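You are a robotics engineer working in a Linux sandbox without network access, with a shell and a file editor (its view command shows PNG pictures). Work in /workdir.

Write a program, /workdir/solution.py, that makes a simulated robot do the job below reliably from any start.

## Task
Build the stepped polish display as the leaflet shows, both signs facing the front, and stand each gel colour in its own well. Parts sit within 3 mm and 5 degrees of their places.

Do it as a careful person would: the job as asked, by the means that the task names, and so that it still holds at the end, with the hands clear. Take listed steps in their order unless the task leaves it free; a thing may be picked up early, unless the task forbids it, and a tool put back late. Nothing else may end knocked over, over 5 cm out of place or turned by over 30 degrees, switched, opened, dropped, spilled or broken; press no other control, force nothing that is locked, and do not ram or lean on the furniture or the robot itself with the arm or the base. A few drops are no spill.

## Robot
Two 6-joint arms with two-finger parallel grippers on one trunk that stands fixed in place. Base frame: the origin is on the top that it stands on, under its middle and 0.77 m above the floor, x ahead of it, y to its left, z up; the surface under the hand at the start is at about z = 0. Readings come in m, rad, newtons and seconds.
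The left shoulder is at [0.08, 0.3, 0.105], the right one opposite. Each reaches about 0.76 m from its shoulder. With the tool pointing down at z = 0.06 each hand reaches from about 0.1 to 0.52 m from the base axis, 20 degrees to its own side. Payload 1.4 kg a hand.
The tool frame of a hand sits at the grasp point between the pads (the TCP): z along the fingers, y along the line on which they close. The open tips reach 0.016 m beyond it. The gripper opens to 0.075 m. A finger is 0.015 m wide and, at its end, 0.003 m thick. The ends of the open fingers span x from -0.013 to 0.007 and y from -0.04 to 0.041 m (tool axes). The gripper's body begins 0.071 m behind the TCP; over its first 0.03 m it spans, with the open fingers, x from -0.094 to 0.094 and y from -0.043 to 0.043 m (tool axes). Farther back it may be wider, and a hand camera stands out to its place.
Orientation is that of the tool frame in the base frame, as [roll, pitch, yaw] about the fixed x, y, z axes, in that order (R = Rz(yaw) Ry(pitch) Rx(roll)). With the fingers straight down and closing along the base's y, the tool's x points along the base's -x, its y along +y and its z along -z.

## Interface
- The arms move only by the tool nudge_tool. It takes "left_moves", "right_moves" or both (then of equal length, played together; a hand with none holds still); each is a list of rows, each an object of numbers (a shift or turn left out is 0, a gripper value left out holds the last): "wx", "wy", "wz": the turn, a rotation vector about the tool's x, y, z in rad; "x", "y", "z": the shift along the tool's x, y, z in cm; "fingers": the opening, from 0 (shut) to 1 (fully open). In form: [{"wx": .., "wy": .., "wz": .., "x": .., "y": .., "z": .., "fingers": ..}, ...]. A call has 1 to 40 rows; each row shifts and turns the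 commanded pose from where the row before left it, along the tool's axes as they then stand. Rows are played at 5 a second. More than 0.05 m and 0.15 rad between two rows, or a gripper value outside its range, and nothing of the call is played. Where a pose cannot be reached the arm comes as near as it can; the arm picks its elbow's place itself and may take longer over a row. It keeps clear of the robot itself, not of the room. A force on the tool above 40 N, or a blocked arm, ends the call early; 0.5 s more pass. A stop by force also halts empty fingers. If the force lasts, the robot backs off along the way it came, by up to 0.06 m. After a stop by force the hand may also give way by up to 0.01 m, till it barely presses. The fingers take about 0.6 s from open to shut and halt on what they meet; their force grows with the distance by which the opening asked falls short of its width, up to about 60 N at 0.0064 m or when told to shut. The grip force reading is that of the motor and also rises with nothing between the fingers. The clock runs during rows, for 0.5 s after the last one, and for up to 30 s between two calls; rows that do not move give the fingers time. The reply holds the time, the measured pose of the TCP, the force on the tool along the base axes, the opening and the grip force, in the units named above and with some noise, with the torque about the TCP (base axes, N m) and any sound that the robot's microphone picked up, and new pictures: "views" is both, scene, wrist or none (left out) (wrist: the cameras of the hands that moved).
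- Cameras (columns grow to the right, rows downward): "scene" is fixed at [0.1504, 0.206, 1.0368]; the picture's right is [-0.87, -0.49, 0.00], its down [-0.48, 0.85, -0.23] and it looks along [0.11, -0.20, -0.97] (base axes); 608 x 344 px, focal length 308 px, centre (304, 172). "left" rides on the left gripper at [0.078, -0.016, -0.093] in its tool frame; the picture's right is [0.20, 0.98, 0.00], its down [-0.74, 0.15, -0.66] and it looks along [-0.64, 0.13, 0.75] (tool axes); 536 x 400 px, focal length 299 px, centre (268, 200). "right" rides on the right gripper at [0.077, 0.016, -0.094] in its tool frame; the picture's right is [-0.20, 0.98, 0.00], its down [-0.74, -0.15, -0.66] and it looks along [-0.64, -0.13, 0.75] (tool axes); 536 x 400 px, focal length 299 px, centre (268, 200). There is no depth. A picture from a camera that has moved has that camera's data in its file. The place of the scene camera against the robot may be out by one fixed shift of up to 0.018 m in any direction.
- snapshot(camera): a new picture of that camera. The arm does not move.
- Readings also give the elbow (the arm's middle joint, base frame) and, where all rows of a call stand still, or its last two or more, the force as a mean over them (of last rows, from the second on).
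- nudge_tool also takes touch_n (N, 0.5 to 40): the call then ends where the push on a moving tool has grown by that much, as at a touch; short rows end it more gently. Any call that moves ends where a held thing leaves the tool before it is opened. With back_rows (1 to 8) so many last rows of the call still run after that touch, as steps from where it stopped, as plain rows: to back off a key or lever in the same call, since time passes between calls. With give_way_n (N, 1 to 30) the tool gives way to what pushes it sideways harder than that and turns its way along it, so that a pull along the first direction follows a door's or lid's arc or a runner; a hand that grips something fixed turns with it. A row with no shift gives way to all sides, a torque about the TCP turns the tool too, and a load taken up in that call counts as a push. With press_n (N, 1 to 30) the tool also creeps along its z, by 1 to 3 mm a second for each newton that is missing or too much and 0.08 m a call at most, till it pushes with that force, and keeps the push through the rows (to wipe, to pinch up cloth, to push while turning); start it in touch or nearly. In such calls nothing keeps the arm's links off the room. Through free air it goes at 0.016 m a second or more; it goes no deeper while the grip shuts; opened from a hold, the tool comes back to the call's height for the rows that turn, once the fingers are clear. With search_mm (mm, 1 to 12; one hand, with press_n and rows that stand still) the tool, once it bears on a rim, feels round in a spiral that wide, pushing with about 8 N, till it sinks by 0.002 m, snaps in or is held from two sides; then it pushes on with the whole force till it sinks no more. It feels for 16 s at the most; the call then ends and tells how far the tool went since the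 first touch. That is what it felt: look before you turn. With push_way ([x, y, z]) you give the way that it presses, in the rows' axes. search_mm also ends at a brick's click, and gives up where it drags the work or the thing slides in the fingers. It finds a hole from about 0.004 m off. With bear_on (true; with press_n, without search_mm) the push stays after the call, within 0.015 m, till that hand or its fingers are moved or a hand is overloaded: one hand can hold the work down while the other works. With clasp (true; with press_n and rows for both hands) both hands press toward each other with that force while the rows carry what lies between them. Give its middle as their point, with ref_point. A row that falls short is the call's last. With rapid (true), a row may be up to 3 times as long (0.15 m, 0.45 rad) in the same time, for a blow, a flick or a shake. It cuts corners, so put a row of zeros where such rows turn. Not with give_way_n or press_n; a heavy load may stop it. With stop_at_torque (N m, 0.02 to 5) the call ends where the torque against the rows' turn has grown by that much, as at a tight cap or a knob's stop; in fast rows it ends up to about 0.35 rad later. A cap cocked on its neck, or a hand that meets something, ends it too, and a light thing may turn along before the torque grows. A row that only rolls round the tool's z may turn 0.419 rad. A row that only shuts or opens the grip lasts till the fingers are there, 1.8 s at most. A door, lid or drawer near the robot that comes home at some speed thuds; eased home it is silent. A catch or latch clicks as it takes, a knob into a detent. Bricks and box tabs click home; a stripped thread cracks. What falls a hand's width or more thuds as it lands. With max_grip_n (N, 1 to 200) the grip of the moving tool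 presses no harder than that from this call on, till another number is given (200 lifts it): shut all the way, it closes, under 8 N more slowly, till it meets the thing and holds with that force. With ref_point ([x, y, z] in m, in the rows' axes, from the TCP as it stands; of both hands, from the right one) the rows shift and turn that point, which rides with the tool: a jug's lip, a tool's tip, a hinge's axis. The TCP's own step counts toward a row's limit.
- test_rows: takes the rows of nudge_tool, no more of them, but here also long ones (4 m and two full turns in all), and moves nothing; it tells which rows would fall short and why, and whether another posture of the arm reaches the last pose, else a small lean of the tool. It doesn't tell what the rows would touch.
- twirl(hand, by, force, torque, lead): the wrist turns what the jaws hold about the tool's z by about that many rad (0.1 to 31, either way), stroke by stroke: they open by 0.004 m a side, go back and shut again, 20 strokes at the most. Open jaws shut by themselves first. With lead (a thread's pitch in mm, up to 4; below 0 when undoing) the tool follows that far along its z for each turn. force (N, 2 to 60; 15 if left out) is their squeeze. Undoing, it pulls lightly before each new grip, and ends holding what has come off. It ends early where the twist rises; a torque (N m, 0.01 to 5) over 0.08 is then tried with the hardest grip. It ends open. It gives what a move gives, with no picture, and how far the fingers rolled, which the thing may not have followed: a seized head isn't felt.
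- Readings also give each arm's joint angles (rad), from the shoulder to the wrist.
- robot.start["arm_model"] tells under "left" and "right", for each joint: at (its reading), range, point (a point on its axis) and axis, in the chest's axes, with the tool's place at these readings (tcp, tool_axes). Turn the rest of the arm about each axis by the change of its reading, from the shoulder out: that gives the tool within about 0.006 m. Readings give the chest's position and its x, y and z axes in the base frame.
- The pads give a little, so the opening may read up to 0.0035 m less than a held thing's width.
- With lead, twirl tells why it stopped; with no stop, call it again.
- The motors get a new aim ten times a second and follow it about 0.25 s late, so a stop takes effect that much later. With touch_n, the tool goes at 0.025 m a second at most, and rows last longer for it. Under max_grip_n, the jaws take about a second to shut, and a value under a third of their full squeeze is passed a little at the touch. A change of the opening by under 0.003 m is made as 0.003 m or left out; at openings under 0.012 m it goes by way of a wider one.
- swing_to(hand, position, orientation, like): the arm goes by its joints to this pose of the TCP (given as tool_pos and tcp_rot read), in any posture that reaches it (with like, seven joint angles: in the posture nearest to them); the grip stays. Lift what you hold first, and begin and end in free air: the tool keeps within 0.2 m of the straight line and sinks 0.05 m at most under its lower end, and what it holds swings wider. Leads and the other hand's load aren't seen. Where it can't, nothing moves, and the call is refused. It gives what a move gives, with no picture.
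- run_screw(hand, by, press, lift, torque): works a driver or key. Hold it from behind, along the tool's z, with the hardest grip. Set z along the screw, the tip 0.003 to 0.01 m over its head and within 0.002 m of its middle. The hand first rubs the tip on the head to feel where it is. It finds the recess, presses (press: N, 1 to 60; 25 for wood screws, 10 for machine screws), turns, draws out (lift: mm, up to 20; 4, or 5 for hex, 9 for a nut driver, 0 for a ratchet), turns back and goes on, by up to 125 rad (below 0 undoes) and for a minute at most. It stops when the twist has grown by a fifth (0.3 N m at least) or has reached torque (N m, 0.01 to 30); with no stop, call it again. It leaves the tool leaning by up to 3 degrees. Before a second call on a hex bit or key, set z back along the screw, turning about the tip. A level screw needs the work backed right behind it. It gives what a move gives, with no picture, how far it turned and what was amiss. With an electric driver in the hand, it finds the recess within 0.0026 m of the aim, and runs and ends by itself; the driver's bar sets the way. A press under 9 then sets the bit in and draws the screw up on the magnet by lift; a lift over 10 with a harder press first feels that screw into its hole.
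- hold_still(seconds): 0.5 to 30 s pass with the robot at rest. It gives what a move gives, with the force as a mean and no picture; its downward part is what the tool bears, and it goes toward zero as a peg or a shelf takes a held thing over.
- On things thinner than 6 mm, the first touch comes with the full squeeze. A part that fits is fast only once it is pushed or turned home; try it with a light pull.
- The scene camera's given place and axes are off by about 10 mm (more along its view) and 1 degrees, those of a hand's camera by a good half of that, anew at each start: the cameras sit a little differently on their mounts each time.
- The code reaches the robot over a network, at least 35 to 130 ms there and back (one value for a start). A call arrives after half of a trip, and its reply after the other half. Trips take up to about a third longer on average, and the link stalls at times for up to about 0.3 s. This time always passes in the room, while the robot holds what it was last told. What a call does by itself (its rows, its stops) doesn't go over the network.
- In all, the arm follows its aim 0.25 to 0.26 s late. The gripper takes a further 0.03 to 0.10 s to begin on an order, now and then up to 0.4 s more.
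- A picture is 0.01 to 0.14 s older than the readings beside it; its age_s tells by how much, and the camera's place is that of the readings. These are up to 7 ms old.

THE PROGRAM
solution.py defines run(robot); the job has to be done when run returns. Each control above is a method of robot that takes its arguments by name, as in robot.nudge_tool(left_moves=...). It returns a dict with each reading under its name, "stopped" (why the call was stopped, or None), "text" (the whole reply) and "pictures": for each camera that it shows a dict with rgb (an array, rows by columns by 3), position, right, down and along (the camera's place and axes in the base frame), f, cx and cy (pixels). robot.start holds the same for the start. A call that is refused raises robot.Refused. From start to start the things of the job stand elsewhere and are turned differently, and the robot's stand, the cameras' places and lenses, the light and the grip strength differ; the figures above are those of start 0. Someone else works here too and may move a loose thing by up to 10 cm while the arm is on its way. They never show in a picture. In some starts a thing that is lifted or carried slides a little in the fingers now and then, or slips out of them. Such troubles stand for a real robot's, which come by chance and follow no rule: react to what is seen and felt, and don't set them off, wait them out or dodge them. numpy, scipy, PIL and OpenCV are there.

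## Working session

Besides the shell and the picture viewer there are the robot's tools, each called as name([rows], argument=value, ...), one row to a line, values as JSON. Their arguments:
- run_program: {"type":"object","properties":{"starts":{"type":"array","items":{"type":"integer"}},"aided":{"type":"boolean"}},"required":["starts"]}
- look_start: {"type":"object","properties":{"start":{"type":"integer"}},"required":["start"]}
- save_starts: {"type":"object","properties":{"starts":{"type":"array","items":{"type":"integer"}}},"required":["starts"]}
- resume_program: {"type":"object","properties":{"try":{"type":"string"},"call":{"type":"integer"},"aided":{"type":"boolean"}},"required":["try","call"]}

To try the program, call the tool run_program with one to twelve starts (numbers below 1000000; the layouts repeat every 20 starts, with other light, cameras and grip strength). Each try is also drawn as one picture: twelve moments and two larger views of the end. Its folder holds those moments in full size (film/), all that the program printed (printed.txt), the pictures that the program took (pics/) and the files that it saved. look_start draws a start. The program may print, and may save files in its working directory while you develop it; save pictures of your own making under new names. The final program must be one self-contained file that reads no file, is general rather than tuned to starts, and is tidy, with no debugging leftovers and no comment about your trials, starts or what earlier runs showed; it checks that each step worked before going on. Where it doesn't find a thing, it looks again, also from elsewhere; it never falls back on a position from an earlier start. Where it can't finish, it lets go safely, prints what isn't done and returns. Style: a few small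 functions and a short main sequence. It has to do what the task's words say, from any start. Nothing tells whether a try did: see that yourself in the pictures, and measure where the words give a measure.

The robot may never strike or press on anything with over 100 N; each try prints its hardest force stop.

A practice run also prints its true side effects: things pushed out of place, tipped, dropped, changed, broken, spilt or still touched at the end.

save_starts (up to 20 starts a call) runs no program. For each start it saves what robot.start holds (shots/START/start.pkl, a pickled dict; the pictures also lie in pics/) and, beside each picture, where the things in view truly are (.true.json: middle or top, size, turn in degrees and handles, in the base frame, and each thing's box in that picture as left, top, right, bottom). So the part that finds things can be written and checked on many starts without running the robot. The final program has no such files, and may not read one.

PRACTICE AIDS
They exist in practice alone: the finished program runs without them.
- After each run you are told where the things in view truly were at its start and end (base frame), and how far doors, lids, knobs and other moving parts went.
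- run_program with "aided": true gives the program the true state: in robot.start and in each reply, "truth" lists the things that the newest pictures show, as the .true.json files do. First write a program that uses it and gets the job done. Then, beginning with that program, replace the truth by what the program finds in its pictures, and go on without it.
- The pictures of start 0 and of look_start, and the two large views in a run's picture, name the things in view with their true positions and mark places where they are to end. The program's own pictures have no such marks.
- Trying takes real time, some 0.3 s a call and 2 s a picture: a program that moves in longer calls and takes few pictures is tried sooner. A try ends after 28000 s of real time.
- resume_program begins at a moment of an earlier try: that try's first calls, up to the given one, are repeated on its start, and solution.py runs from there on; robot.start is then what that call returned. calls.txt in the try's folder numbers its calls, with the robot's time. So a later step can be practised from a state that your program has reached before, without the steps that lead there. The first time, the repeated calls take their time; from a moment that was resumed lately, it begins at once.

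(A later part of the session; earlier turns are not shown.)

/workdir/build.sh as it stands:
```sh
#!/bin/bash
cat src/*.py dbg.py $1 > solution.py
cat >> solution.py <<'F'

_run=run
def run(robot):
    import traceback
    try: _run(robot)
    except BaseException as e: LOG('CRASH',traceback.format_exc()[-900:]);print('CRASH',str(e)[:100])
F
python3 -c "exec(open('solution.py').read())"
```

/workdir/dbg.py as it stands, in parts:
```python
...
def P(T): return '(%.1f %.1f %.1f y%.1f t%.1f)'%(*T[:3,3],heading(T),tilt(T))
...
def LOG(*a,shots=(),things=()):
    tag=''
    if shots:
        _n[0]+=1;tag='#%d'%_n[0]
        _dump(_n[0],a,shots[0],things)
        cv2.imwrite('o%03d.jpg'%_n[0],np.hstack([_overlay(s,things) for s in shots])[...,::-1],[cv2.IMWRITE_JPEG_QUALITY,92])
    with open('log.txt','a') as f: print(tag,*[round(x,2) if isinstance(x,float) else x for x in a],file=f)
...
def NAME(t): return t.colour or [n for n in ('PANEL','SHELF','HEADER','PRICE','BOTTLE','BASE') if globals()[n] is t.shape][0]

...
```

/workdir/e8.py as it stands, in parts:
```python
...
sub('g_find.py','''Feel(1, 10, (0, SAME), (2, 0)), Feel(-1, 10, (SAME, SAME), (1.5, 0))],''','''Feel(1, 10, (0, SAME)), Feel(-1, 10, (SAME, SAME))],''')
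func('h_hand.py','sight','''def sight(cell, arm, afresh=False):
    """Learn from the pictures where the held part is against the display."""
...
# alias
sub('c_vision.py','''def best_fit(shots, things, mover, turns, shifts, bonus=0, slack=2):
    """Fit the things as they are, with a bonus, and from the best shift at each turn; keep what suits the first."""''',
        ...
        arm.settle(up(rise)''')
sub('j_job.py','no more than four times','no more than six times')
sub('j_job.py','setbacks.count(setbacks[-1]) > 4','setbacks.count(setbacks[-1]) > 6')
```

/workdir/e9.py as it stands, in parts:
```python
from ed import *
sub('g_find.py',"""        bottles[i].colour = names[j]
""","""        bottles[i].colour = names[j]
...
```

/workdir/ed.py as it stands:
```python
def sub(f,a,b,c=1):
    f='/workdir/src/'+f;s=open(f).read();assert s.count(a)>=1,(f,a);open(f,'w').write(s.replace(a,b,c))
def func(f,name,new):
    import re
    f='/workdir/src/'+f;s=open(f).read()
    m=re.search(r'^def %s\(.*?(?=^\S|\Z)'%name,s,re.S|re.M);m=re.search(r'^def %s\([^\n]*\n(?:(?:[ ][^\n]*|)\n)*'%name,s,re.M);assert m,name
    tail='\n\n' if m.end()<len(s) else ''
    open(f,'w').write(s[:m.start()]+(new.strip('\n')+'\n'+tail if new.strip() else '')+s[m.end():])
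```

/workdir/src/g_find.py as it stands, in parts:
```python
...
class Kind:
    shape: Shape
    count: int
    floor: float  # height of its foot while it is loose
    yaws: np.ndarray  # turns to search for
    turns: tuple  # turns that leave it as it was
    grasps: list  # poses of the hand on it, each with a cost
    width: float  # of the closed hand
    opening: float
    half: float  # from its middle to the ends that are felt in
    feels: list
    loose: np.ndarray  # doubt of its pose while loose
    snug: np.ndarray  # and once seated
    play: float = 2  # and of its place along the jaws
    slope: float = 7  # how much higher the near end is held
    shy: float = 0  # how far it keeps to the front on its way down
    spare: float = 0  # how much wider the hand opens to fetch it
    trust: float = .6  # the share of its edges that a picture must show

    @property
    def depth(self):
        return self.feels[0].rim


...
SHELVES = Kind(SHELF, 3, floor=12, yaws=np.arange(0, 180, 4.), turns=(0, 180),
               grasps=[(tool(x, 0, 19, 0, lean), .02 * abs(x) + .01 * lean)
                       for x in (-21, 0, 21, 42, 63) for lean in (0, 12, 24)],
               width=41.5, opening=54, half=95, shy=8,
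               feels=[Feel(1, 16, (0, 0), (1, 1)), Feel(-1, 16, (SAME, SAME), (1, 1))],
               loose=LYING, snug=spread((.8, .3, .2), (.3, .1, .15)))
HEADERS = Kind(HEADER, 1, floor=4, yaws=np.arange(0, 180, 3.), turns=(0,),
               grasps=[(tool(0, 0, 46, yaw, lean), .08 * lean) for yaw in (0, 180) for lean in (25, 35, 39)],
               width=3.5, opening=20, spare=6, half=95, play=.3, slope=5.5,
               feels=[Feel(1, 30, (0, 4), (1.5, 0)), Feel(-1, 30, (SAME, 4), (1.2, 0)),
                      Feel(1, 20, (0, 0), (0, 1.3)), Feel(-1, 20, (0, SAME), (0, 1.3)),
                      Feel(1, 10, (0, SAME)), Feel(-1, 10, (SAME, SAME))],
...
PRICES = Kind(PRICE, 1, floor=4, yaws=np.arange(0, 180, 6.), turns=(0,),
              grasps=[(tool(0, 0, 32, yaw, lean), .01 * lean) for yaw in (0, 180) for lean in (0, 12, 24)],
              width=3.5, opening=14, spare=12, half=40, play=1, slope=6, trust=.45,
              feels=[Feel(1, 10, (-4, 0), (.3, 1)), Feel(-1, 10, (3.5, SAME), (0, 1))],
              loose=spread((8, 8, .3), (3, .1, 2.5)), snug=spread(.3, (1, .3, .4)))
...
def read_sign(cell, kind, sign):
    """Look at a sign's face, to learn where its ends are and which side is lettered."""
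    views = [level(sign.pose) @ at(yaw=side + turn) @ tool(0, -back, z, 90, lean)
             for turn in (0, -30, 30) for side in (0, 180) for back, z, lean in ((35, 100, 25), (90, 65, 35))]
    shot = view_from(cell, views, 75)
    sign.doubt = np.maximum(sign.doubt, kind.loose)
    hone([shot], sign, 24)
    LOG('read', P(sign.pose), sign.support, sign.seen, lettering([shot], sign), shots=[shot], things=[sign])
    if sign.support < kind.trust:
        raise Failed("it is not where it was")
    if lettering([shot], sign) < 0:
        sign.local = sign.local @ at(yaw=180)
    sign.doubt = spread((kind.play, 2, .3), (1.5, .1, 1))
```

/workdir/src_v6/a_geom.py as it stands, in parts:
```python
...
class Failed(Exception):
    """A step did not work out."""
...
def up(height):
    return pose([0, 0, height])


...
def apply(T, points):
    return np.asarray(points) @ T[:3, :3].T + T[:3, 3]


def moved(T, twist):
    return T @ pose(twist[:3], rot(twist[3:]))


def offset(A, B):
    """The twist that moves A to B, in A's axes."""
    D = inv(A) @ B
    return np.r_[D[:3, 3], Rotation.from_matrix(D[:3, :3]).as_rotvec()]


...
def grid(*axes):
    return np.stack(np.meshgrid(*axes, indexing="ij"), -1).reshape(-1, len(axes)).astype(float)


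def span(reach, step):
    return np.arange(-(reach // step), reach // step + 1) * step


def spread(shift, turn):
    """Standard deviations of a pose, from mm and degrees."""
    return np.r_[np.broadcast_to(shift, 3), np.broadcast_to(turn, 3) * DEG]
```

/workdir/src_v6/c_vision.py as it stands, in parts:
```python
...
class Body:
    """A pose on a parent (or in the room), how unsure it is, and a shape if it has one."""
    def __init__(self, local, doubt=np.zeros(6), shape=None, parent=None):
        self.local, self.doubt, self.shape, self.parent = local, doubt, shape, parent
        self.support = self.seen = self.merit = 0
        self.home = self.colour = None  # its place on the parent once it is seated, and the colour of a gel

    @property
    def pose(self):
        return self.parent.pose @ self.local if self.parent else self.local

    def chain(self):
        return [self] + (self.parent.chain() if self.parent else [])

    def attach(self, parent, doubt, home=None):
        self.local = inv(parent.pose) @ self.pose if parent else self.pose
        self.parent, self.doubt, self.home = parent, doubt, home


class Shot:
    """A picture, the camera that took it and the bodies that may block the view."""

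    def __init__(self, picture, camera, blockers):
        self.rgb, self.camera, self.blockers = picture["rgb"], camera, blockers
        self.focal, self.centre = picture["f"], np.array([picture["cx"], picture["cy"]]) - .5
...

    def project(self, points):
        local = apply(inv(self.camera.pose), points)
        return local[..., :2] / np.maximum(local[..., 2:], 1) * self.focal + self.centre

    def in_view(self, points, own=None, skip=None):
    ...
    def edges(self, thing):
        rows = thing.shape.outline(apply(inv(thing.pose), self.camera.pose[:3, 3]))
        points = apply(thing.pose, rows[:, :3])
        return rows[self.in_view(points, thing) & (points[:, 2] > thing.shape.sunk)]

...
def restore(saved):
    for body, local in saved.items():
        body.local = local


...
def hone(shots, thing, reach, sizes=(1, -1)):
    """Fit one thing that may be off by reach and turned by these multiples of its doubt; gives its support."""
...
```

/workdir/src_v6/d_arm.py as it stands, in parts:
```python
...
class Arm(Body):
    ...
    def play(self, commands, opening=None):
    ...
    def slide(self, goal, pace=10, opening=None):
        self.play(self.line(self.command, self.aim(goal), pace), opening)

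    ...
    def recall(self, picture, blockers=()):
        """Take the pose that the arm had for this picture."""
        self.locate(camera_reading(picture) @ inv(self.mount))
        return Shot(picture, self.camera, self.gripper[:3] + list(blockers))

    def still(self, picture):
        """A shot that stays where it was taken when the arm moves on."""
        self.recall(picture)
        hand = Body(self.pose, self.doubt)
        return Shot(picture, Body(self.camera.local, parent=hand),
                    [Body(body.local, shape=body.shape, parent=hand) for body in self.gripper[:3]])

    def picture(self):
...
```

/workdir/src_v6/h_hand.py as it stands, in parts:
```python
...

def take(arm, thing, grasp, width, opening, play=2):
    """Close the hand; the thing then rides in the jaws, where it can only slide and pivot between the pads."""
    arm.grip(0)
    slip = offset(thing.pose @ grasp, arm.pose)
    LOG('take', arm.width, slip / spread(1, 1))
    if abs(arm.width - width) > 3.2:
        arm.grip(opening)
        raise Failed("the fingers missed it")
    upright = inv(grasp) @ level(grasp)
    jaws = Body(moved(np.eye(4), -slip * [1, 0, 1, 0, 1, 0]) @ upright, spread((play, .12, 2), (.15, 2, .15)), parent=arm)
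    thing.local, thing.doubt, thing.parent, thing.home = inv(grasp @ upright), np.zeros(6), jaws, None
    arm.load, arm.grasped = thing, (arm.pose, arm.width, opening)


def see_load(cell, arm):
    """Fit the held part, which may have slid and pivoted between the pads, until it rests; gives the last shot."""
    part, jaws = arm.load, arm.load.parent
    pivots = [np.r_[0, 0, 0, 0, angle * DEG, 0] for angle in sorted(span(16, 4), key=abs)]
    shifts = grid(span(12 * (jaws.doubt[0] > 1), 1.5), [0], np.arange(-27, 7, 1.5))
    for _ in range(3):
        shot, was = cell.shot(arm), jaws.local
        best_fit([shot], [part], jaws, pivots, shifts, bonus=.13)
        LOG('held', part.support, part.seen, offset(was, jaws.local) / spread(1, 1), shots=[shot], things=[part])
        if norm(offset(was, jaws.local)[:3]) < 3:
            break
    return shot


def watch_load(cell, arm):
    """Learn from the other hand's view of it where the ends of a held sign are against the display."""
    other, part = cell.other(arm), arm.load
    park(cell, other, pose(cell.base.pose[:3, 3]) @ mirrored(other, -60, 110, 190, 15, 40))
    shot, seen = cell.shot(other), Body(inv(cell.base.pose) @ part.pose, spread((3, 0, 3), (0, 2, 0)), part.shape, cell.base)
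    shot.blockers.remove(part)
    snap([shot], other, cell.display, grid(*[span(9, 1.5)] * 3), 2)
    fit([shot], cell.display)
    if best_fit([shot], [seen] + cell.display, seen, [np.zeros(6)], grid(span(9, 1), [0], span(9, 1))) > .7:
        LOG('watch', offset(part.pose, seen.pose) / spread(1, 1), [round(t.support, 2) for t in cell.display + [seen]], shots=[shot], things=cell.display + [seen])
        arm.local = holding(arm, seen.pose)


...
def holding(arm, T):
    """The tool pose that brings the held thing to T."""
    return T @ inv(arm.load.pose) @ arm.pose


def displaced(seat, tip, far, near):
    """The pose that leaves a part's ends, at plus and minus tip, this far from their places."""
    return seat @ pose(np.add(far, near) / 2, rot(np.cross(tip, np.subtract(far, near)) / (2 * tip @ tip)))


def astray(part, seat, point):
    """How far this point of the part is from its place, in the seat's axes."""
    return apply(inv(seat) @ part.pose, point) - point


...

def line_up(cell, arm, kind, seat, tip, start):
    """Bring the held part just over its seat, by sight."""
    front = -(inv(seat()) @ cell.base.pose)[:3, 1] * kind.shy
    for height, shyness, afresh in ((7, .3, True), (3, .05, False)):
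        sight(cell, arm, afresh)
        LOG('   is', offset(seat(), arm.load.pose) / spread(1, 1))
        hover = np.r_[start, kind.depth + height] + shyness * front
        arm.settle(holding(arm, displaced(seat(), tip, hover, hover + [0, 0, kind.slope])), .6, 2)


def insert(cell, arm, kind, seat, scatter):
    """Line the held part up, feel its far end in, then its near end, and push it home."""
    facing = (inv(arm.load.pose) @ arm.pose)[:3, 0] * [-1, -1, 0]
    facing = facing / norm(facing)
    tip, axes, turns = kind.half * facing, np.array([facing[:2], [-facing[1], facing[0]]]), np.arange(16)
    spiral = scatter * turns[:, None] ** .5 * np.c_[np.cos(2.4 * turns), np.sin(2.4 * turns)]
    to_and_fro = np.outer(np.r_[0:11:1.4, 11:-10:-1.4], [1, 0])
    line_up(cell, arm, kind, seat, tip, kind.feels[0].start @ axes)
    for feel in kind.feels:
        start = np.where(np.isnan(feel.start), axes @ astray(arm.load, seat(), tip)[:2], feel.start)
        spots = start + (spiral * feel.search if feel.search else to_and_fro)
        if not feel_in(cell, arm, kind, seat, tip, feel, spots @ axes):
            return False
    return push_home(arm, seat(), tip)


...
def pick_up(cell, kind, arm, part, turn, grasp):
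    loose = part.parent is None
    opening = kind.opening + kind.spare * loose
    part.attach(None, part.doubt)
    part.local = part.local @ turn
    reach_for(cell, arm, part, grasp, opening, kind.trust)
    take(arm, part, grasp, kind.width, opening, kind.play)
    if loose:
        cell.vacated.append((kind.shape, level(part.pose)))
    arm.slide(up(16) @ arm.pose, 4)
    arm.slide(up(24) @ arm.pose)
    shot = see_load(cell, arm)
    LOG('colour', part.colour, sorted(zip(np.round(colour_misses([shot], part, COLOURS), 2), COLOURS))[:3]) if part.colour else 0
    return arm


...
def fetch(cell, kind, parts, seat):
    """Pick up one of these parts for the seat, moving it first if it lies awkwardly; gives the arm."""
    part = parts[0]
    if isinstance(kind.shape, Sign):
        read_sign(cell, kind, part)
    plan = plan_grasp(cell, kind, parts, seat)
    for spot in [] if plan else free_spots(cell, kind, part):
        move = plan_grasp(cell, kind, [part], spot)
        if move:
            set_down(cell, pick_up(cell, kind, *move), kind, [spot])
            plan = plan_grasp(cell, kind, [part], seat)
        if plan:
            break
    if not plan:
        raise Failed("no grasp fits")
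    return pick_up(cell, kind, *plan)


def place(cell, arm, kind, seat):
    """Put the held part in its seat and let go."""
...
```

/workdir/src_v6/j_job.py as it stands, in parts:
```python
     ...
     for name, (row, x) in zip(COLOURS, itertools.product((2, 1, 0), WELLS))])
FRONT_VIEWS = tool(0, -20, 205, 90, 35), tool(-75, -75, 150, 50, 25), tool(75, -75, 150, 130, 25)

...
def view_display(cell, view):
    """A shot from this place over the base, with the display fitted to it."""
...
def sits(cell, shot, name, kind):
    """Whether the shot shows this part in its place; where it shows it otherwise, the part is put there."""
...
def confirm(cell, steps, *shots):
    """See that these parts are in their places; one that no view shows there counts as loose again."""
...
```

```bash
cd /workdir && cat > e10.py <<'E'
from ed import *
# stand-ins
sub('c_vision.py',"""        self.home = self.colour = None  # its place on the parent once it is seated, and the colour of a gel
""","""        self.home = self.colour = None  # its place on the parent once it is seated, and the colour of a gel
        self.original = None
""")
sub('c_vision.py',"""        self.parent, self.doubt, self.home = parent, doubt, home
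""","""        self.parent, self.doubt, self.home = parent, doubt, home

    def double(self, parent, doubt=np.zeros(6)):
        \"\"\"A stand-in at the same place that moves with this parent and can be fitted on its own.\"\"\"
        body = Body(inv(parent.pose) @ self.pose, doubt, self.shape, parent)
        body.original = self
        return body
""")
sub('c_vision.py',"self.in_view(points, thing) & (","self.in_view(points, thing, thing.original) & (")
sub('c_vision.py',"""    def project(self, points):""","""    def fix_to(self, parent):
        \"\"\"Keep the camera and the hands where they are now against this body.\"\"\"
        self.camera = self.camera.double(parent)
        self.blockers = [body if parent in body.chain() else body.double(parent) for body in self.blockers]
        return self

    def project(self, points):""")
func('d_arm.py','still',"""    def still(self, picture):
        \"\"\"A shot that stays where it was taken when the arm moves on.\"\"\"
        return self.recall(picture).fix_to(Body(self.pose, self.doubt))
""") if 0 else None
sub('d_arm.py',"""        self.recall(picture)
        hand = Body(self.pose, self.doubt)
        return Shot(picture, Body(self.camera.local, parent=hand),
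                    [Body(body.local, shape=body.shape, parent=hand) for body in self.gripper[:3]])
""","""        return self.recall(picture).fix_to(Body(self.pose, self.doubt))
""")
sub('h_hand.py',"""    shot, seen = cell.shot(other), Body(inv(cell.base.pose) @ part.pose, spread((3, 0, 3), (0, 2, 0)), part.shape, cell.base)
    shot.blockers.remove(part)
""","""    shot, seen = cell.shot(other), part.double(cell.base, spread((3, 0, 3), (0, 2, 0)))
""")
# the play in the jaws
sub('g_find.py',"""    play: float = 2  # and of its place along the jaws
""","""    play: tuple = (2, 2, 2)  # and of its slide along and down the jaws and its pivot in them, where pictures tell
""")
sub('g_find.py',"half=95, play=.3, slope=5.5","half=95, play=(.24, 2, 2), slope=5.5")
sub('g_find.py',"half=40, play=1, slope=6, trust=.45","half=40, play=(1, 0, 0), slope=6, shy=7.5, trust=.45")
sub('g_find.py',"spread((kind.play, 2, .3), (1.5, .1, 1))","spread((kind.play[0], 2, .3), (1.5, .1, 1))")
sub('h_hand.py',"def take(arm, thing, grasp, width, opening, play=2):","def take(arm, thing, grasp, width, opening, play=(2, 2, 2)):")
sub('h_hand.py',"""    jaws = Body(moved(np.eye(4), -slip * [1, 0, 1, 0, 1, 0]) @ upright, spread((play, .12, 2), (.15, 2, .15)), parent=arm)
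""","""    doubt = spread((play[0], .12, play[1]), (.15, play[2], .15))
    jaws = Body(moved(np.eye(4), -slip * [1, 0, 1, 0, 1, 0]) @ upright, doubt, parent=arm)
""")
sub('h_hand.py',"""sorted(span(16, 4), key=abs)]
    shifts = grid(span(12 * (jaws.doubt[0] > 1), 1.5), [0], np.arange(-27, 7, 1.5))
""","""sorted(span(16 * (jaws.doubt[4] > 0), 4), key=abs)]
    shifts = grid(span(6 * jaws.doubt[0], 1.5), [0], np.arange(-27, 7, 1.5) if jaws.doubt[2] else [0])
""")
sub('h_hand.py',"""def line_up(cell""","""def sound(arm, seat, tip, spot, slope):
    \"\"\"Learn how low a part hangs in the hand, by standing its far end on a surface at this spot.\"\"\"
    def lower(height):
        arm.slide(holding(arm, up(height) @ displaced(seat, tip, spot, spot + [0, 0, slope])), 2.5)

    lower(7)
    lower(-6)
    LOG('  sound', astray(arm.load, seat, tip) - spot, arm.force)
    arm.load.local = arm.load.local @ up(spot[2] - astray(arm.load, seat, tip)[2])
    lower(7)


def line_up(cell""")
sub('h_hand.py',"""        hover = np.r_[start""","""        if afresh and not arm.load.parent.doubt[2]:
            sound(arm, seat(), tip, np.r_[start, kind.depth] + front, kind.slope)
        hover = np.r_[start""")
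sub('h_hand.py',"np.r_[0:11:1.4, 11:-10:-1.4]","np.r_[0:13:1.4, 13:-16:-1.4, -16:16:1.4]")
sub('h_hand.py',"""    part.attach(None, part.doubt)
    part.local = part.local @ turn""","""    part.local = part.local @ turn""")
sub('h_hand.py',"if isinstance(kind.shape, Sign):","if isinstance(kind.shape, Sign) and part.parent is None:")
func('j_job.py','sits','''def sits(shot, part, kind):
    """Whether the shot shows this part in its place."""
    if part.seen > 30 and part.support < .8:
        stray = part.double(part.parent, ASKEW)
        if hone([shot], stray, 10, (1, -1, 2, -2)) > max(part.support + .15, kind.trust):
            part.local, part.support = stray.local, stray.support
    eye = apply(inv(part.parent.pose), shot.camera.pose[:3, 3])
    seen, wanted = (apply(T, part.shape.corners) - eye for T in (part.local, part.home))
    misfit = (norm(np.cross(seen, wanted), axis=1) / norm(seen, axis=1)).max()  # across the line of sight
    LOG('  sits', NAME(part), part.support, part.seen, misfit, offset(part.home, part.local) / spread(1, 1))
    return part.seen > 30 and part.support > kind.trust and misfit < 3.5
''')
func('j_job.py','confirm','''def confirm(cell, steps, *first):
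    """See that these parts are in their places; one that no view shows there counts as loose again."""
    shots, doubtful = [], {name: kind for name, kind, *_ in steps}
    for shot in itertools.chain(first, (view_display(cell, view) for view in FRONT_VIEWS)):
        shots.append(shot.fix_to(cell.base))
        doubtful = {name: kind for name, kind in doubtful.items() if not sits(shot, cell.built[name], kind)}
        if not doubtful:
            return
        restore({cell.built[name]: cell.built[name].home for name in doubtful})
    for name, kind in doubtful.items():
        part = cell.built.pop(name)
        part.attach(cell.base, ASKEW)
        if hone(shots, part, 12, (1, -1, 2, -2)) < kind.trust:
            part.attach(None, kind.loose)
        LOG('astray', P(part.pose), part.support, part.seen, shots=shots[:3], things=[part])
        cell.loose.append(part)
    raise Failed(f"the {name} does not sit in its place")
''')
sub('j_job.py',"FRONT_VIEWS =","ASKEW = spread(2.5, 2.5)\nFRONT_VIEWS =")
E
python3 e10.py && ./build.sh empty.py && grep -n "def still" -A3 src/d_arm.py && cat ed.py
```

```text
197:    def still(self, picture):
198-        """A shot that stays where it was taken when the arm moves on."""
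199-        return self.recall(picture).fix_to(Body(self.pose, self.doubt))
200-
def sub(f,a,b,c=1):
    f='/workdir/src/'+f;s=open(f).read();assert s.count(a)>=1,(f,a);open(f,'w').write(s.replace(a,b,c))
def func(f,name,new):
    import re
    f='/workdir/src/'+f;s=open(f).read()
    m=re.search(r'^def %s\(.*?(?=^\S|\Z)'%name,s,re.S|re.M);m=re.search(r'^def %s\([^\n]*\n(?:(?:[ ][^\n]*|)\n)*'%name,s,re.M);assert m,name
    tail='\n\n' if m.end()<len(s) else ''
    open(f,'w').write(s[:m.start()]+(new.strip('\n')+'\n'+tail if new.strip() else '')+s[m.end():])
```

```bash
cd /workdir && cat > ex19.py <<'E'

_insert=insert;_done={}
def insert(cell,arm,kind,seat,scatter):
    n=_done[id(kind)]=_done.get(id(kind),0)+1
    if (kind is HEADERS or kind is PRICES) and n==1 or kind is SHELVES and n==2:
        LOG('FAULT')
        facing = (inv(arm.load.pose) @ arm.pose)[:3, 0] * [-1, -1, 0];facing/=norm(facing)
        tip=kind.half*facing
        global push_home
        ph=push_home;push_home=lambda *a:True
        k=dataclasses.replace(kind,feels=kind.feels[:4 if kind is HEADERS else 1])
        ok=_insert(cell,arm,k,seat,scatter);push_home=ph
        if not ok: _done[id(kind)]-=1;return False
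        if kind is HEADERS: far=near=np.r_[-8*facing[:2],8]
        elif kind is PRICES: far,near=np.r_[-5*facing[:2],1],np.r_[-5*facing[:2],8]
        else: far,near=np.r_[0,0,3],np.r_[0,0,14]+[0,3,0]
        arm.slide(holding(arm,displaced(seat(),tip,far+[0,0,4],near+[0,0,4])),2)
        arm.slide(holding(arm,displaced(seat(),tip,far,near)),2)
        return True
    return _insert(cell,arm,kind,seat,scatter)
LEAFLET=LEAFLET[:3]
E
./build.sh ex19.py
```

```text
(no output)
```

run_program(starts=[27,28,21])

```text
start 27: the program ran to its end; ended at 878 s after 679 calls; force stops 0; side effects: none; picture: runs/046_start27/film.png
truly, at the start (base frame, m): display base middle [0.31, -0.004, 0.008], turned 94.0 degrees; header sign middle [0.274, -0.51, 0.029], turned 180.0 degrees; price sign middle [0.381, 0.291, 0.022], turned -88.0 degrees; bottle shelf middle [0.176, 0.285, 0.02], turned -87.0 degrees; bottle shelf middle [0.322, 0.286, 0.02], turned -87.0 degrees; side panel middle [0.282, -0.46, 0.087], turned -90.0 degrees; side panel middle [0.282, -0.41, 0.087], turned -90.0 degrees; pink gel polish middle [0.308, -0.26, 0.04], turned -89.0 degrees; red gel polish middle [0.193, -0.32, 0.04], turned -89.0 degrees; orange gel polish middle [0.365, -0.201, 0.04], turned -89.0 degrees; yellow gel polish middle [0.25, -0.261, 0.04], turned -89.0 degrees; green gel polish middle [0.367, -0.317, 0.04], turned -89.0 degrees; teal gel polish middle [0.191, -0.204, 0.04], turned -89.0 degrees; blue gel polish middle [0.251, -0.319, 0.04], turned -89.0 degrees; purple gel polish middle [0.366, -0.259, 0.04], turned -89.0 degrees; white gel polish middle [0.249, -0.203, 0.04], turned -89.0 degrees
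truly, at the end (base frame, m): display base middle [0.254, -0.001, 0.008], turned -90.0 degrees; header sign middle [0.331, 0.0, 0.166], turned -90.0 degrees; price sign middle [0.167, -0.001, 0.024], turned -90.0 degrees; bottle shelf middle [0.205, -0.001, 0.034], turned -90.0 degrees; bottle shelf middle [0.251, -0.001, 0.059], turned -90.0 degrees; bottle shelf middle [0.297, -0.001, 0.084], turned -90.0 degrees; side panel middle [0.262, -0.096, 0.089], turned -90.0 degrees; side panel middle [0.262, 0.094, 0.089], turned -90.0 degrees; pink gel polish middle [0.308, -0.26, 0.04], turned -89.0 degrees; red gel polish middle [0.193, -0.32, 0.04], turned -89.0 degrees; orange gel polish middle [0.365, -0.201, 0.04], turned -89.0 degrees; yellow gel polish middle [0.25, -0.261, 0.04], turned -89.0 degrees; green gel polish middle [0.367, -0.317, 0.04], turned -89.0 degrees; teal gel polish middle [0.191, -0.204, 0.04], turned -89.0 degrees; blue gel polish middle [0.251, -0.319, 0.04], turned -89.0 degrees; purple gel polish middle [0.366, -0.259, 0.04], turned -89.0 degrees
The display is finished.

start 28: the program ran to its end; ended at 853 s after 642 calls; force stops 0; side effects: none; picture: runs/046_start28/film.png
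truly, at the start (base frame, m): display base middle [0.3, 0.067, 0.008], turned -1.0 degrees; header sign middle [0.347, -0.464, 0.029], turned -178.0 degrees; price sign middle [0.434, 0.339, 0.022], turned -94.0 degrees; bottle shelf middle [0.23, 0.357, 0.02], turned -93.0 degrees; bottle shelf middle [0.302, 0.349, 0.02], turned -95.0 degrees; bottle shelf middle [0.375, 0.341, 0.02], turned -94.0 degrees; side panel middle [0.353, -0.414, 0.087], turned -88.0 degrees; side panel middle [0.351, -0.374, 0.086], turned -88.0 degrees; pink gel polish middle [0.365, -0.211, 0.04], turned -90.0 degrees; red gel polish middle [0.249, -0.269, 0.04], turned -90.0 degrees; orange gel polish middle [0.422, -0.153, 0.04], turned -90.0 degrees; yellow gel polish middle [0.307, -0.224, 0.04], turned 107.0 degrees; green gel polish middle [0.423, -0.269, 0.04], turned -90.0 degrees; teal gel polish middle [0.248, -0.153, 0.04], turned -90.0 degrees; blue gel polish middle [0.307, -0.269, 0.04], turned -90.0 degrees; purple gel polish middle [0.422, -0.211, 0.04], turned -90.0 degrees
truly, at the end (base frame, m): display base middle [0.249, 0.028, 0.008], turned -90.0 degrees; header sign middle [0.326, 0.028, 0.166], turned -90.0 degrees; price sign middle [0.162, 0.027, 0.024], turned -90.0 degrees; bottle shelf middle [0.201, 0.028, 0.034], turned 90.0 degrees; bottle shelf middle [0.246, 0.028, 0.059], turned 90.0 degrees; bottle shelf middle [0.293, 0.028, 0.084], turned 90.0 degrees; side panel middle [0.258, -0.067, 0.089], turned -90.0 degrees; side panel middle [0.257, 0.123, 0.089], turned -90.0 degrees; pink gel polish middle [0.365, -0.211, 0.04], turned -90.0 degrees; red gel polish middle [0.249, -0.269, 0.04], turned -90.0 degrees; orange gel polish middle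 [0.422, -0.153, 0.04], turned -90.0 degrees; yellow gel polish middle [0.307, -0.224, 0.04], turned 107.0 degrees; green gel polish middle [0.423, -0.269, 0.04], turned -90.0 degrees; teal gel polish middle [0.248, -0.153, 0.04], turned -90.0 degrees; blue gel polish middle [0.307, -0.269, 0.04], turned -90.0 degrees; purple gel polish middle [0.422, -0.211, 0.04], turned -90.0 degrees
The display is finished.

start 21: the program ran to its end; ended at 2278 s after 1075 calls; force stops 0; side effects: none; picture: runs/046_start21/film.png
truly, at the start (base frame, m): display base middle [0.22, -0.035, 0.008], turned 84.0 degrees; header sign middle [0.239, -0.575, 0.029], turned -165.0 degrees; price sign middle [0.38, 0.257, 0.022], turned -89.0 degrees; bottle shelf middle [0.175, 0.255, 0.02], turned -88.0 degrees; bottle shelf middle [0.248, 0.253, 0.02], turned -90.0 degrees; bottle shelf middle [0.321, 0.252, 0.02], turned -88.0 degrees; side panel middle [0.233, -0.524, 0.087], turned -75.0 degrees; side panel middle [0.22, -0.476, 0.087], turned -75.0 degrees; pink gel polish middle [0.307, -0.307, 0.04], turned -88.0 degrees; red gel polish middle [0.193, -0.37, 0.04], turned -88.0 degrees; orange gel polish middle [0.363, -0.247, 0.04], turned -88.0 degrees; yellow gel polish middle [0.249, -0.31, 0.04], turned -88.0 degrees; green gel polish middle [0.36, -0.375, 0.04], turned -15.0 degrees; teal gel polish middle [0.189, -0.254, 0.04], turned -88.0 degrees; blue gel polish middle [0.251, -0.368, 0.04], turned -88.0 degrees; purple gel polish middle [0.365, -0.305, 0.04], turned -88.0 degrees
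truly, at the end (base frame, m): display base middle [0.249, -0.04, 0.008], turned -90.0 degrees; header sign middle [0.239, -0.574, 0.029], turned -165.0 degrees; price sign middle [0.38, 0.257, 0.022], turned -89.0 degrees; bottle shelf middle [0.175, 0.255, 0.02], turned -88.0 degrees; bottle shelf middle [0.248, 0.253, 0.02], turned -90.0 degrees; bottle shelf middle [0.321, 0.252, 0.02], turned -88.0 degrees; side panel middle [0.257, 0.055, 0.089], turned -90.0 degrees; side panel middle [0.254, -0.031, 0.019], turned -121.0 degrees; pink gel polish middle [0.307, -0.307, 0.04], turned -88.0 degrees; red gel polish middle [0.193, -0.37, 0.04], turned -88.0 degrees; orange gel polish middle [0.363, -0.247, 0.04], turned -88.0 degrees; yellow gel polish middle [0.249, -0.31, 0.04], turned -88.0 degrees; green gel polish middle [0.36, -0.375, 0.04], turned -15.0 degrees; teal gel polish middle [0.189, -0.254, 0.04], turned -88.0 degrees; blue gel polish middle [0.251, -0.368, 0.04], turned -88.0 degrees; purple gel polish middle [0.365, -0.305, 0.04], turned -88.0 degrees
Stopped, because it was not found. Not done: right side panel, front shelf, middle shelf, back shelf, header sign, price sign
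```

```bash
cd /workdir && awk '/===== right/{f=1} f' runs/046_start21/log.txt | grep -vE "hues|^   (white|grey|brown|black|green|teal|blue|purple|pink|red|orange|yellow|SHELF|PRICE|HEADER) " | sed 's/  */ /g' | cut -c1-190 | head -42; for s in 27 28; do grep -E "=====|FAULT|FAILED|astray|sound|sits|take" runs/046_start$s/log.txt | awk '/FAULT/{f=1} f' | sed 's/  */ /g' | cut -c1-110; done
```

```text
 ===== right side panel
#21 found 
#22 found 
#23 found 
#24 found 
#25 found 
#26 found 
 FAILED complete it was not found
#27 locate (250.4 -39.3 0.0 y-90.0 t0.0) 0.98 477 0.94
#28 found 
#29 found 
 ===== right side panel
#30 found 
#31 found 
#32 found 
#33 found 
#34 found 
#35 found 
 FAILED complete it was not found
#36 locate (250.1 -39.7 0.0 y-90.1 t0.0) 0.97 477 0.92
#37 found 
#38 found 
 ===== right side panel
#39 found 
#40 found 
#41 found 
#42 found 
#43 found 
#44 found 
 FAILED complete it was not found
#45 locate (250.5 -40.0 0.0 y-90.1 t0.0) 0.97 477 0.93
#46 found 
#47 found 
 ===== right side panel
#48 found 
#49 found 
#50 found 
#51 found 
#52 found 
#53 found 
 FAILED complete it was not found
#54 locate (250.1 -39.7 0.0 y-90.1 t0.0) 0.96 473 0.92
 FAULT
 sits SHELF 0.99 230 0.21 [-0.19 0.02 0.02 0.06 -0. -0.03]
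 ===== back shelf
 take 41.6 [-0.14 -1.47 0.34 0.26 0.29 -0.03]
 sits SHELF 0.97 231 0.56 [ 0.01 0.44 0.13 0.01 -0.02 0.05]
 sits SHELF 0.0 0 0.0 [0. 0. 0. 0. 0. 0.]
 sits SHELF 0.98 58 0.49 [-0.3 -0.3 -0.1 -0.01 -0.01 0.03]
 sits SHELF 0.98 346 0.27 [-0.18 0.22 0.06 -0. -0. -0.04]
 sits SHELF 0.98 369 0.87 [ 0.74 0.41 0.01 -0.11 0. -0.09]
 ===== header sign
 take 3.2 [ 0.29 0.32 0.42 0.29 -0.39 -0.16]
 FAULT
 sits HEADER 0.95 149 0.44 [ 0. -0.16 -0.01 0.27 0. 0.02]
 ===== price sign
 take 3.0 [-0.19 -0.87 0.42 -0.14 -0.1 0.15]
 FAULT
 sound [ 1.92 1.8 -0.38] [-0.5 -0.6 5. ]
 sits PRICE 0.74 70 0.89 [ 0.23 -0.16 0.16 0.11 0.5 -0.8 ]
 sits HEADER 0.8 297 0.57 [-0.21 0.36 0.21 1.23 0.01 0.01]
 sits PRICE 0.0 0 0.0 [0. 0. 0. 0. 0. 0.]
 sits PRICE 0.87 124 7.56 [ 7.15 6.88 -5.69 2.01 2.88 -2.65]
 sits PRICE 0.91 100 7.77 [-2.34 5.8 -7.45 0.77 -3.22 -4.79]
#106 astray (168.7 3.3 12.3 y-89.9 t7.5) 0.88 250
 FAILED complete the price sign does not sit in its place
 ===== price sign
 take 3.2 [-0.04 -1.08 0.39 0.24 0.02 -0.28]
 sound [ 2.89 1.33 -0.02] [-0.1 0.1 3.4]
 sits PRICE 0.79 70 0.54 [ 0.09 -0.04 0.06 0.35 0.05 0.38]
 sits HEADER 0.8 295 0.6 [-0.18 0.38 0.22 1.37 -0. 0.01]
 sits PRICE 0.0 0 0.0 [0. 0. 0. 0. 0. 0.]
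 sits PRICE 0.91 117 0.47 [ 0.26 -0.16 0.09 -0.06 0.08 0.28]
 FAULT
 FAULT
 sits SHELF 1.0 230 0.48 [ 0.35 -0.24 0.03 0.1 -0.02 -0.04]
 ===== back shelf
 take 41.8 [-0.82 -0.35 -1.19 0.23 0.02 0.07]
 sits SHELF 1.0 228 0.75 [ 0.43 0.4 0.21 -0.02 -0.03 -0.09]
 sits SHELF 0.0 0 0.0 [0. 0. 0. 0. 0. 0.]
 sits SHELF 0.98 57 0.43 [-0.03 -0.29 -0.12 -0.01 -0.03 0.06]
 sits SHELF 1.0 350 0.48 [ 0.22 0.24 0.08 -0.02 0.02 -0.08]
 sits SHELF 0.99 371 0.77 [ 0.47 0.68 0.08 -0.1 -0.02 0.05]
 ===== header sign
 take 3.1 [-0.46 0.31 -0.06 -0.24 -0.33 -0.15]
 FAULT
 sits HEADER 0.91 175 0.04 [-0. -0.01 -0.01 0.03 0. -0.01]
 ===== price sign
 take 3.1 [ 0.52 0.78 -2.08 -0.32 -0.06 -0.09]
 FAULT
 sound [ 1.44 3.42 -1.18] [0.4 0.8 3.4]
 sits PRICE 0.77 62 5.41 [ 6.71 1.35 -6.41 -0.33 -2.14 -1.45]
 sits PRICE 0.0 0 0.0 [0. 0. 0. 0. 0. 0.]
 sits PRICE 0.94 121 7.33 [ 1.99 3.57 -0.31 1.29 5.46 -1.31]
 sits PRICE 0.85 139 5.18 [-8.19 6.12 -7.25 -0.84 3.56 -2.29]
#118 astray (163.0 29.5 11.2 y-89.6 t7.8) 0.85 335
 FAILED complete the price sign does not sit in its place
 ===== price sign
 take 3.1 [-0.82 -0.27 -0.88 0.13 0.06 -0.05]
 sound [ 2.46 3.79 -4.66] [0.6 0.5 0.3]
 sits PRICE 0.92 53 0.17 [ 0.09 -0. 0.04 -0. 0.09 0.03]
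 sits HEADER 0.83 292 0.45 [-0.11 0.28 0.16 1.07 -0. 0.01]
 sits PRICE 0.0 0 0.0 [0. 0. 0. 0. 0. 0.]
 sits PRICE 0.93 118 0.69 [ 0.35 -0.32 0.08 0.24 0.1 0.13]
```

```bash
cd /workdir && awk '/===== right/{exit} {print}' runs/046_start21/log.txt | grep -vE "hues|^   (white|grey|brown|black|green|teal|blue|purple|pink|red|orange|yellow|SHELF|PRICE|HEADER) " | sed 's/  */ /g' | cut -c1-250 | tail -48
```

```text
 chose left -2.32 (364.2 -32.0 25.0 y90.0 t165.0)
#3 reach (221.3 -35.7 0.0 y84.4 t0.0) 1.0 229
#4 reach (222.2 -35.4 0.0 y84.5 t0.0) 0.97 213
 over [ -2.85 0.84 -13.35 -0.04 0.29 0.31]
 down [-0.6 -0.55 -1.07 0.23 0.05 0.18]
 take 21.4 [-0.21 -0.17 -0.47 0.23 -0. 0.18]
 chose right -2.32 (263.0 69.2 25.0 y180.0 t165.0)
#5 reach (257.3 -31.1 0.0 y0.2 t0.0) 0.95 247
#6 reach (257.5 -30.7 0.0 y0.1 t0.0) 0.92 220
 over [ -3.98 -0.4 -15.05 0.05 -0.04 -0.19]
 down [-0.15 -0.04 0.01 0.06 -0.05 -0.07]
 take 21.4 [-0.32 -0.86 0.07 0.17 0.07 -0.07]
 ===== left side panel
 chose right -1.08 (207.1 -478.4 51.9 y-165.0 t150.0)
#7 reach (220.9 -475.9 3.9 y-74.8 t0.0) 0.92 249
#8 reach (220.5 -476.2 3.9 y-74.8 t0.0) 0.88 244
 over [ -7.6 0.38 -12.76 -0.02 0.05 -0.35]
 down [-0.11 -0.53 -0.34 0.02 0.1 0.27]
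 take 5.3 [ 0.15 -0.46 0.36 0.11 -0.01 0.21]
#9 held 0.92 136 [ 0.01 0.02 -0.3 0.08 0.61 -0.01]
 chose right -2.73 (248.6 55.4 53.9 y-180.0 t150.6)
 TROUBLE right stopped in row 33 (right hand): the held thing left the tool; the commanded pose is now the measured one (260.7 30.7 81.5 y-179.8 t153.8) (261.4 30.0 78.4 y-179.5 t154.2)
 FAILED complete the right arm did not get there: stopped in row 33 (right hand): the held thing left the tool; the commanded pose is now the measured one
#10 locate (250.4 -39.4 0.0 y-90.0 t0.0) 0.98 607 0.98
#11 found 
 PANEL (230.8 -523.9 3.9 y-75.2 t0.1) 0.67 
#12 found 
 ===== left side panel
 chose right -0.78 (220.1 -526.6 51.9 y-165.1 t150.0)
#13 reach (233.3 -525.0 3.9 y-75.0 t0.1) 0.93 247
#14 reach (233.0 -524.9 3.9 y-74.9 t0.1) 0.95 246
 over [ -7.37 -0.68 -13.29 0.06 0.08 0.01]
 down [-0.31 -0.25 -0.19 0.11 0.07 0.01]
 take 5.5 [-0.02 -0.34 0.09 0.13 -0.19 -0.03]
#15 held 0.86 133 [-0.3 0.07 -0.35 0.23 0.49 0. ]
 chose right -2.73 (247.2 55.6 54.3 y179.8 t150.3)
#16 held 0.88 130 [-0.33 0. -0.37 0.03 -0.09 0.08]
#17 align [0.98, 0.88]
 is [ 0.18 -2.23 27.61 -0.42 -0.34 0.24]
#18 held 0.85 135 [ 0.17 -0.01 0.17 -0.02 0.35 0.02]
#19 align [0.95, 0.85]
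 is [-0.82 -3.12 19.96 -2.71 -0.47 0.25]
 peck 1 10 [ 0.4 -3.05 -2.65] [-0.01 -3. ] [ 0.3 1.7 -0.2]
 peck -1 10 [ 0.13 3.74 -3.52] [0.41 3.5 ] [ 0.6 1.3 -1.6]
 push [0.12 5.07 1.36] [0.47 5.07 1.01] [-0.4 0.2 1.2]
 push [0.04 5.01 1.3 ] [0.38 5.01 0.79] [-0.1 1.5 2.2]
#20 free
 sits PANEL 0.88 242 0.07 [ 0.04 -0. 0.01 -0. 0. -0.01]
```

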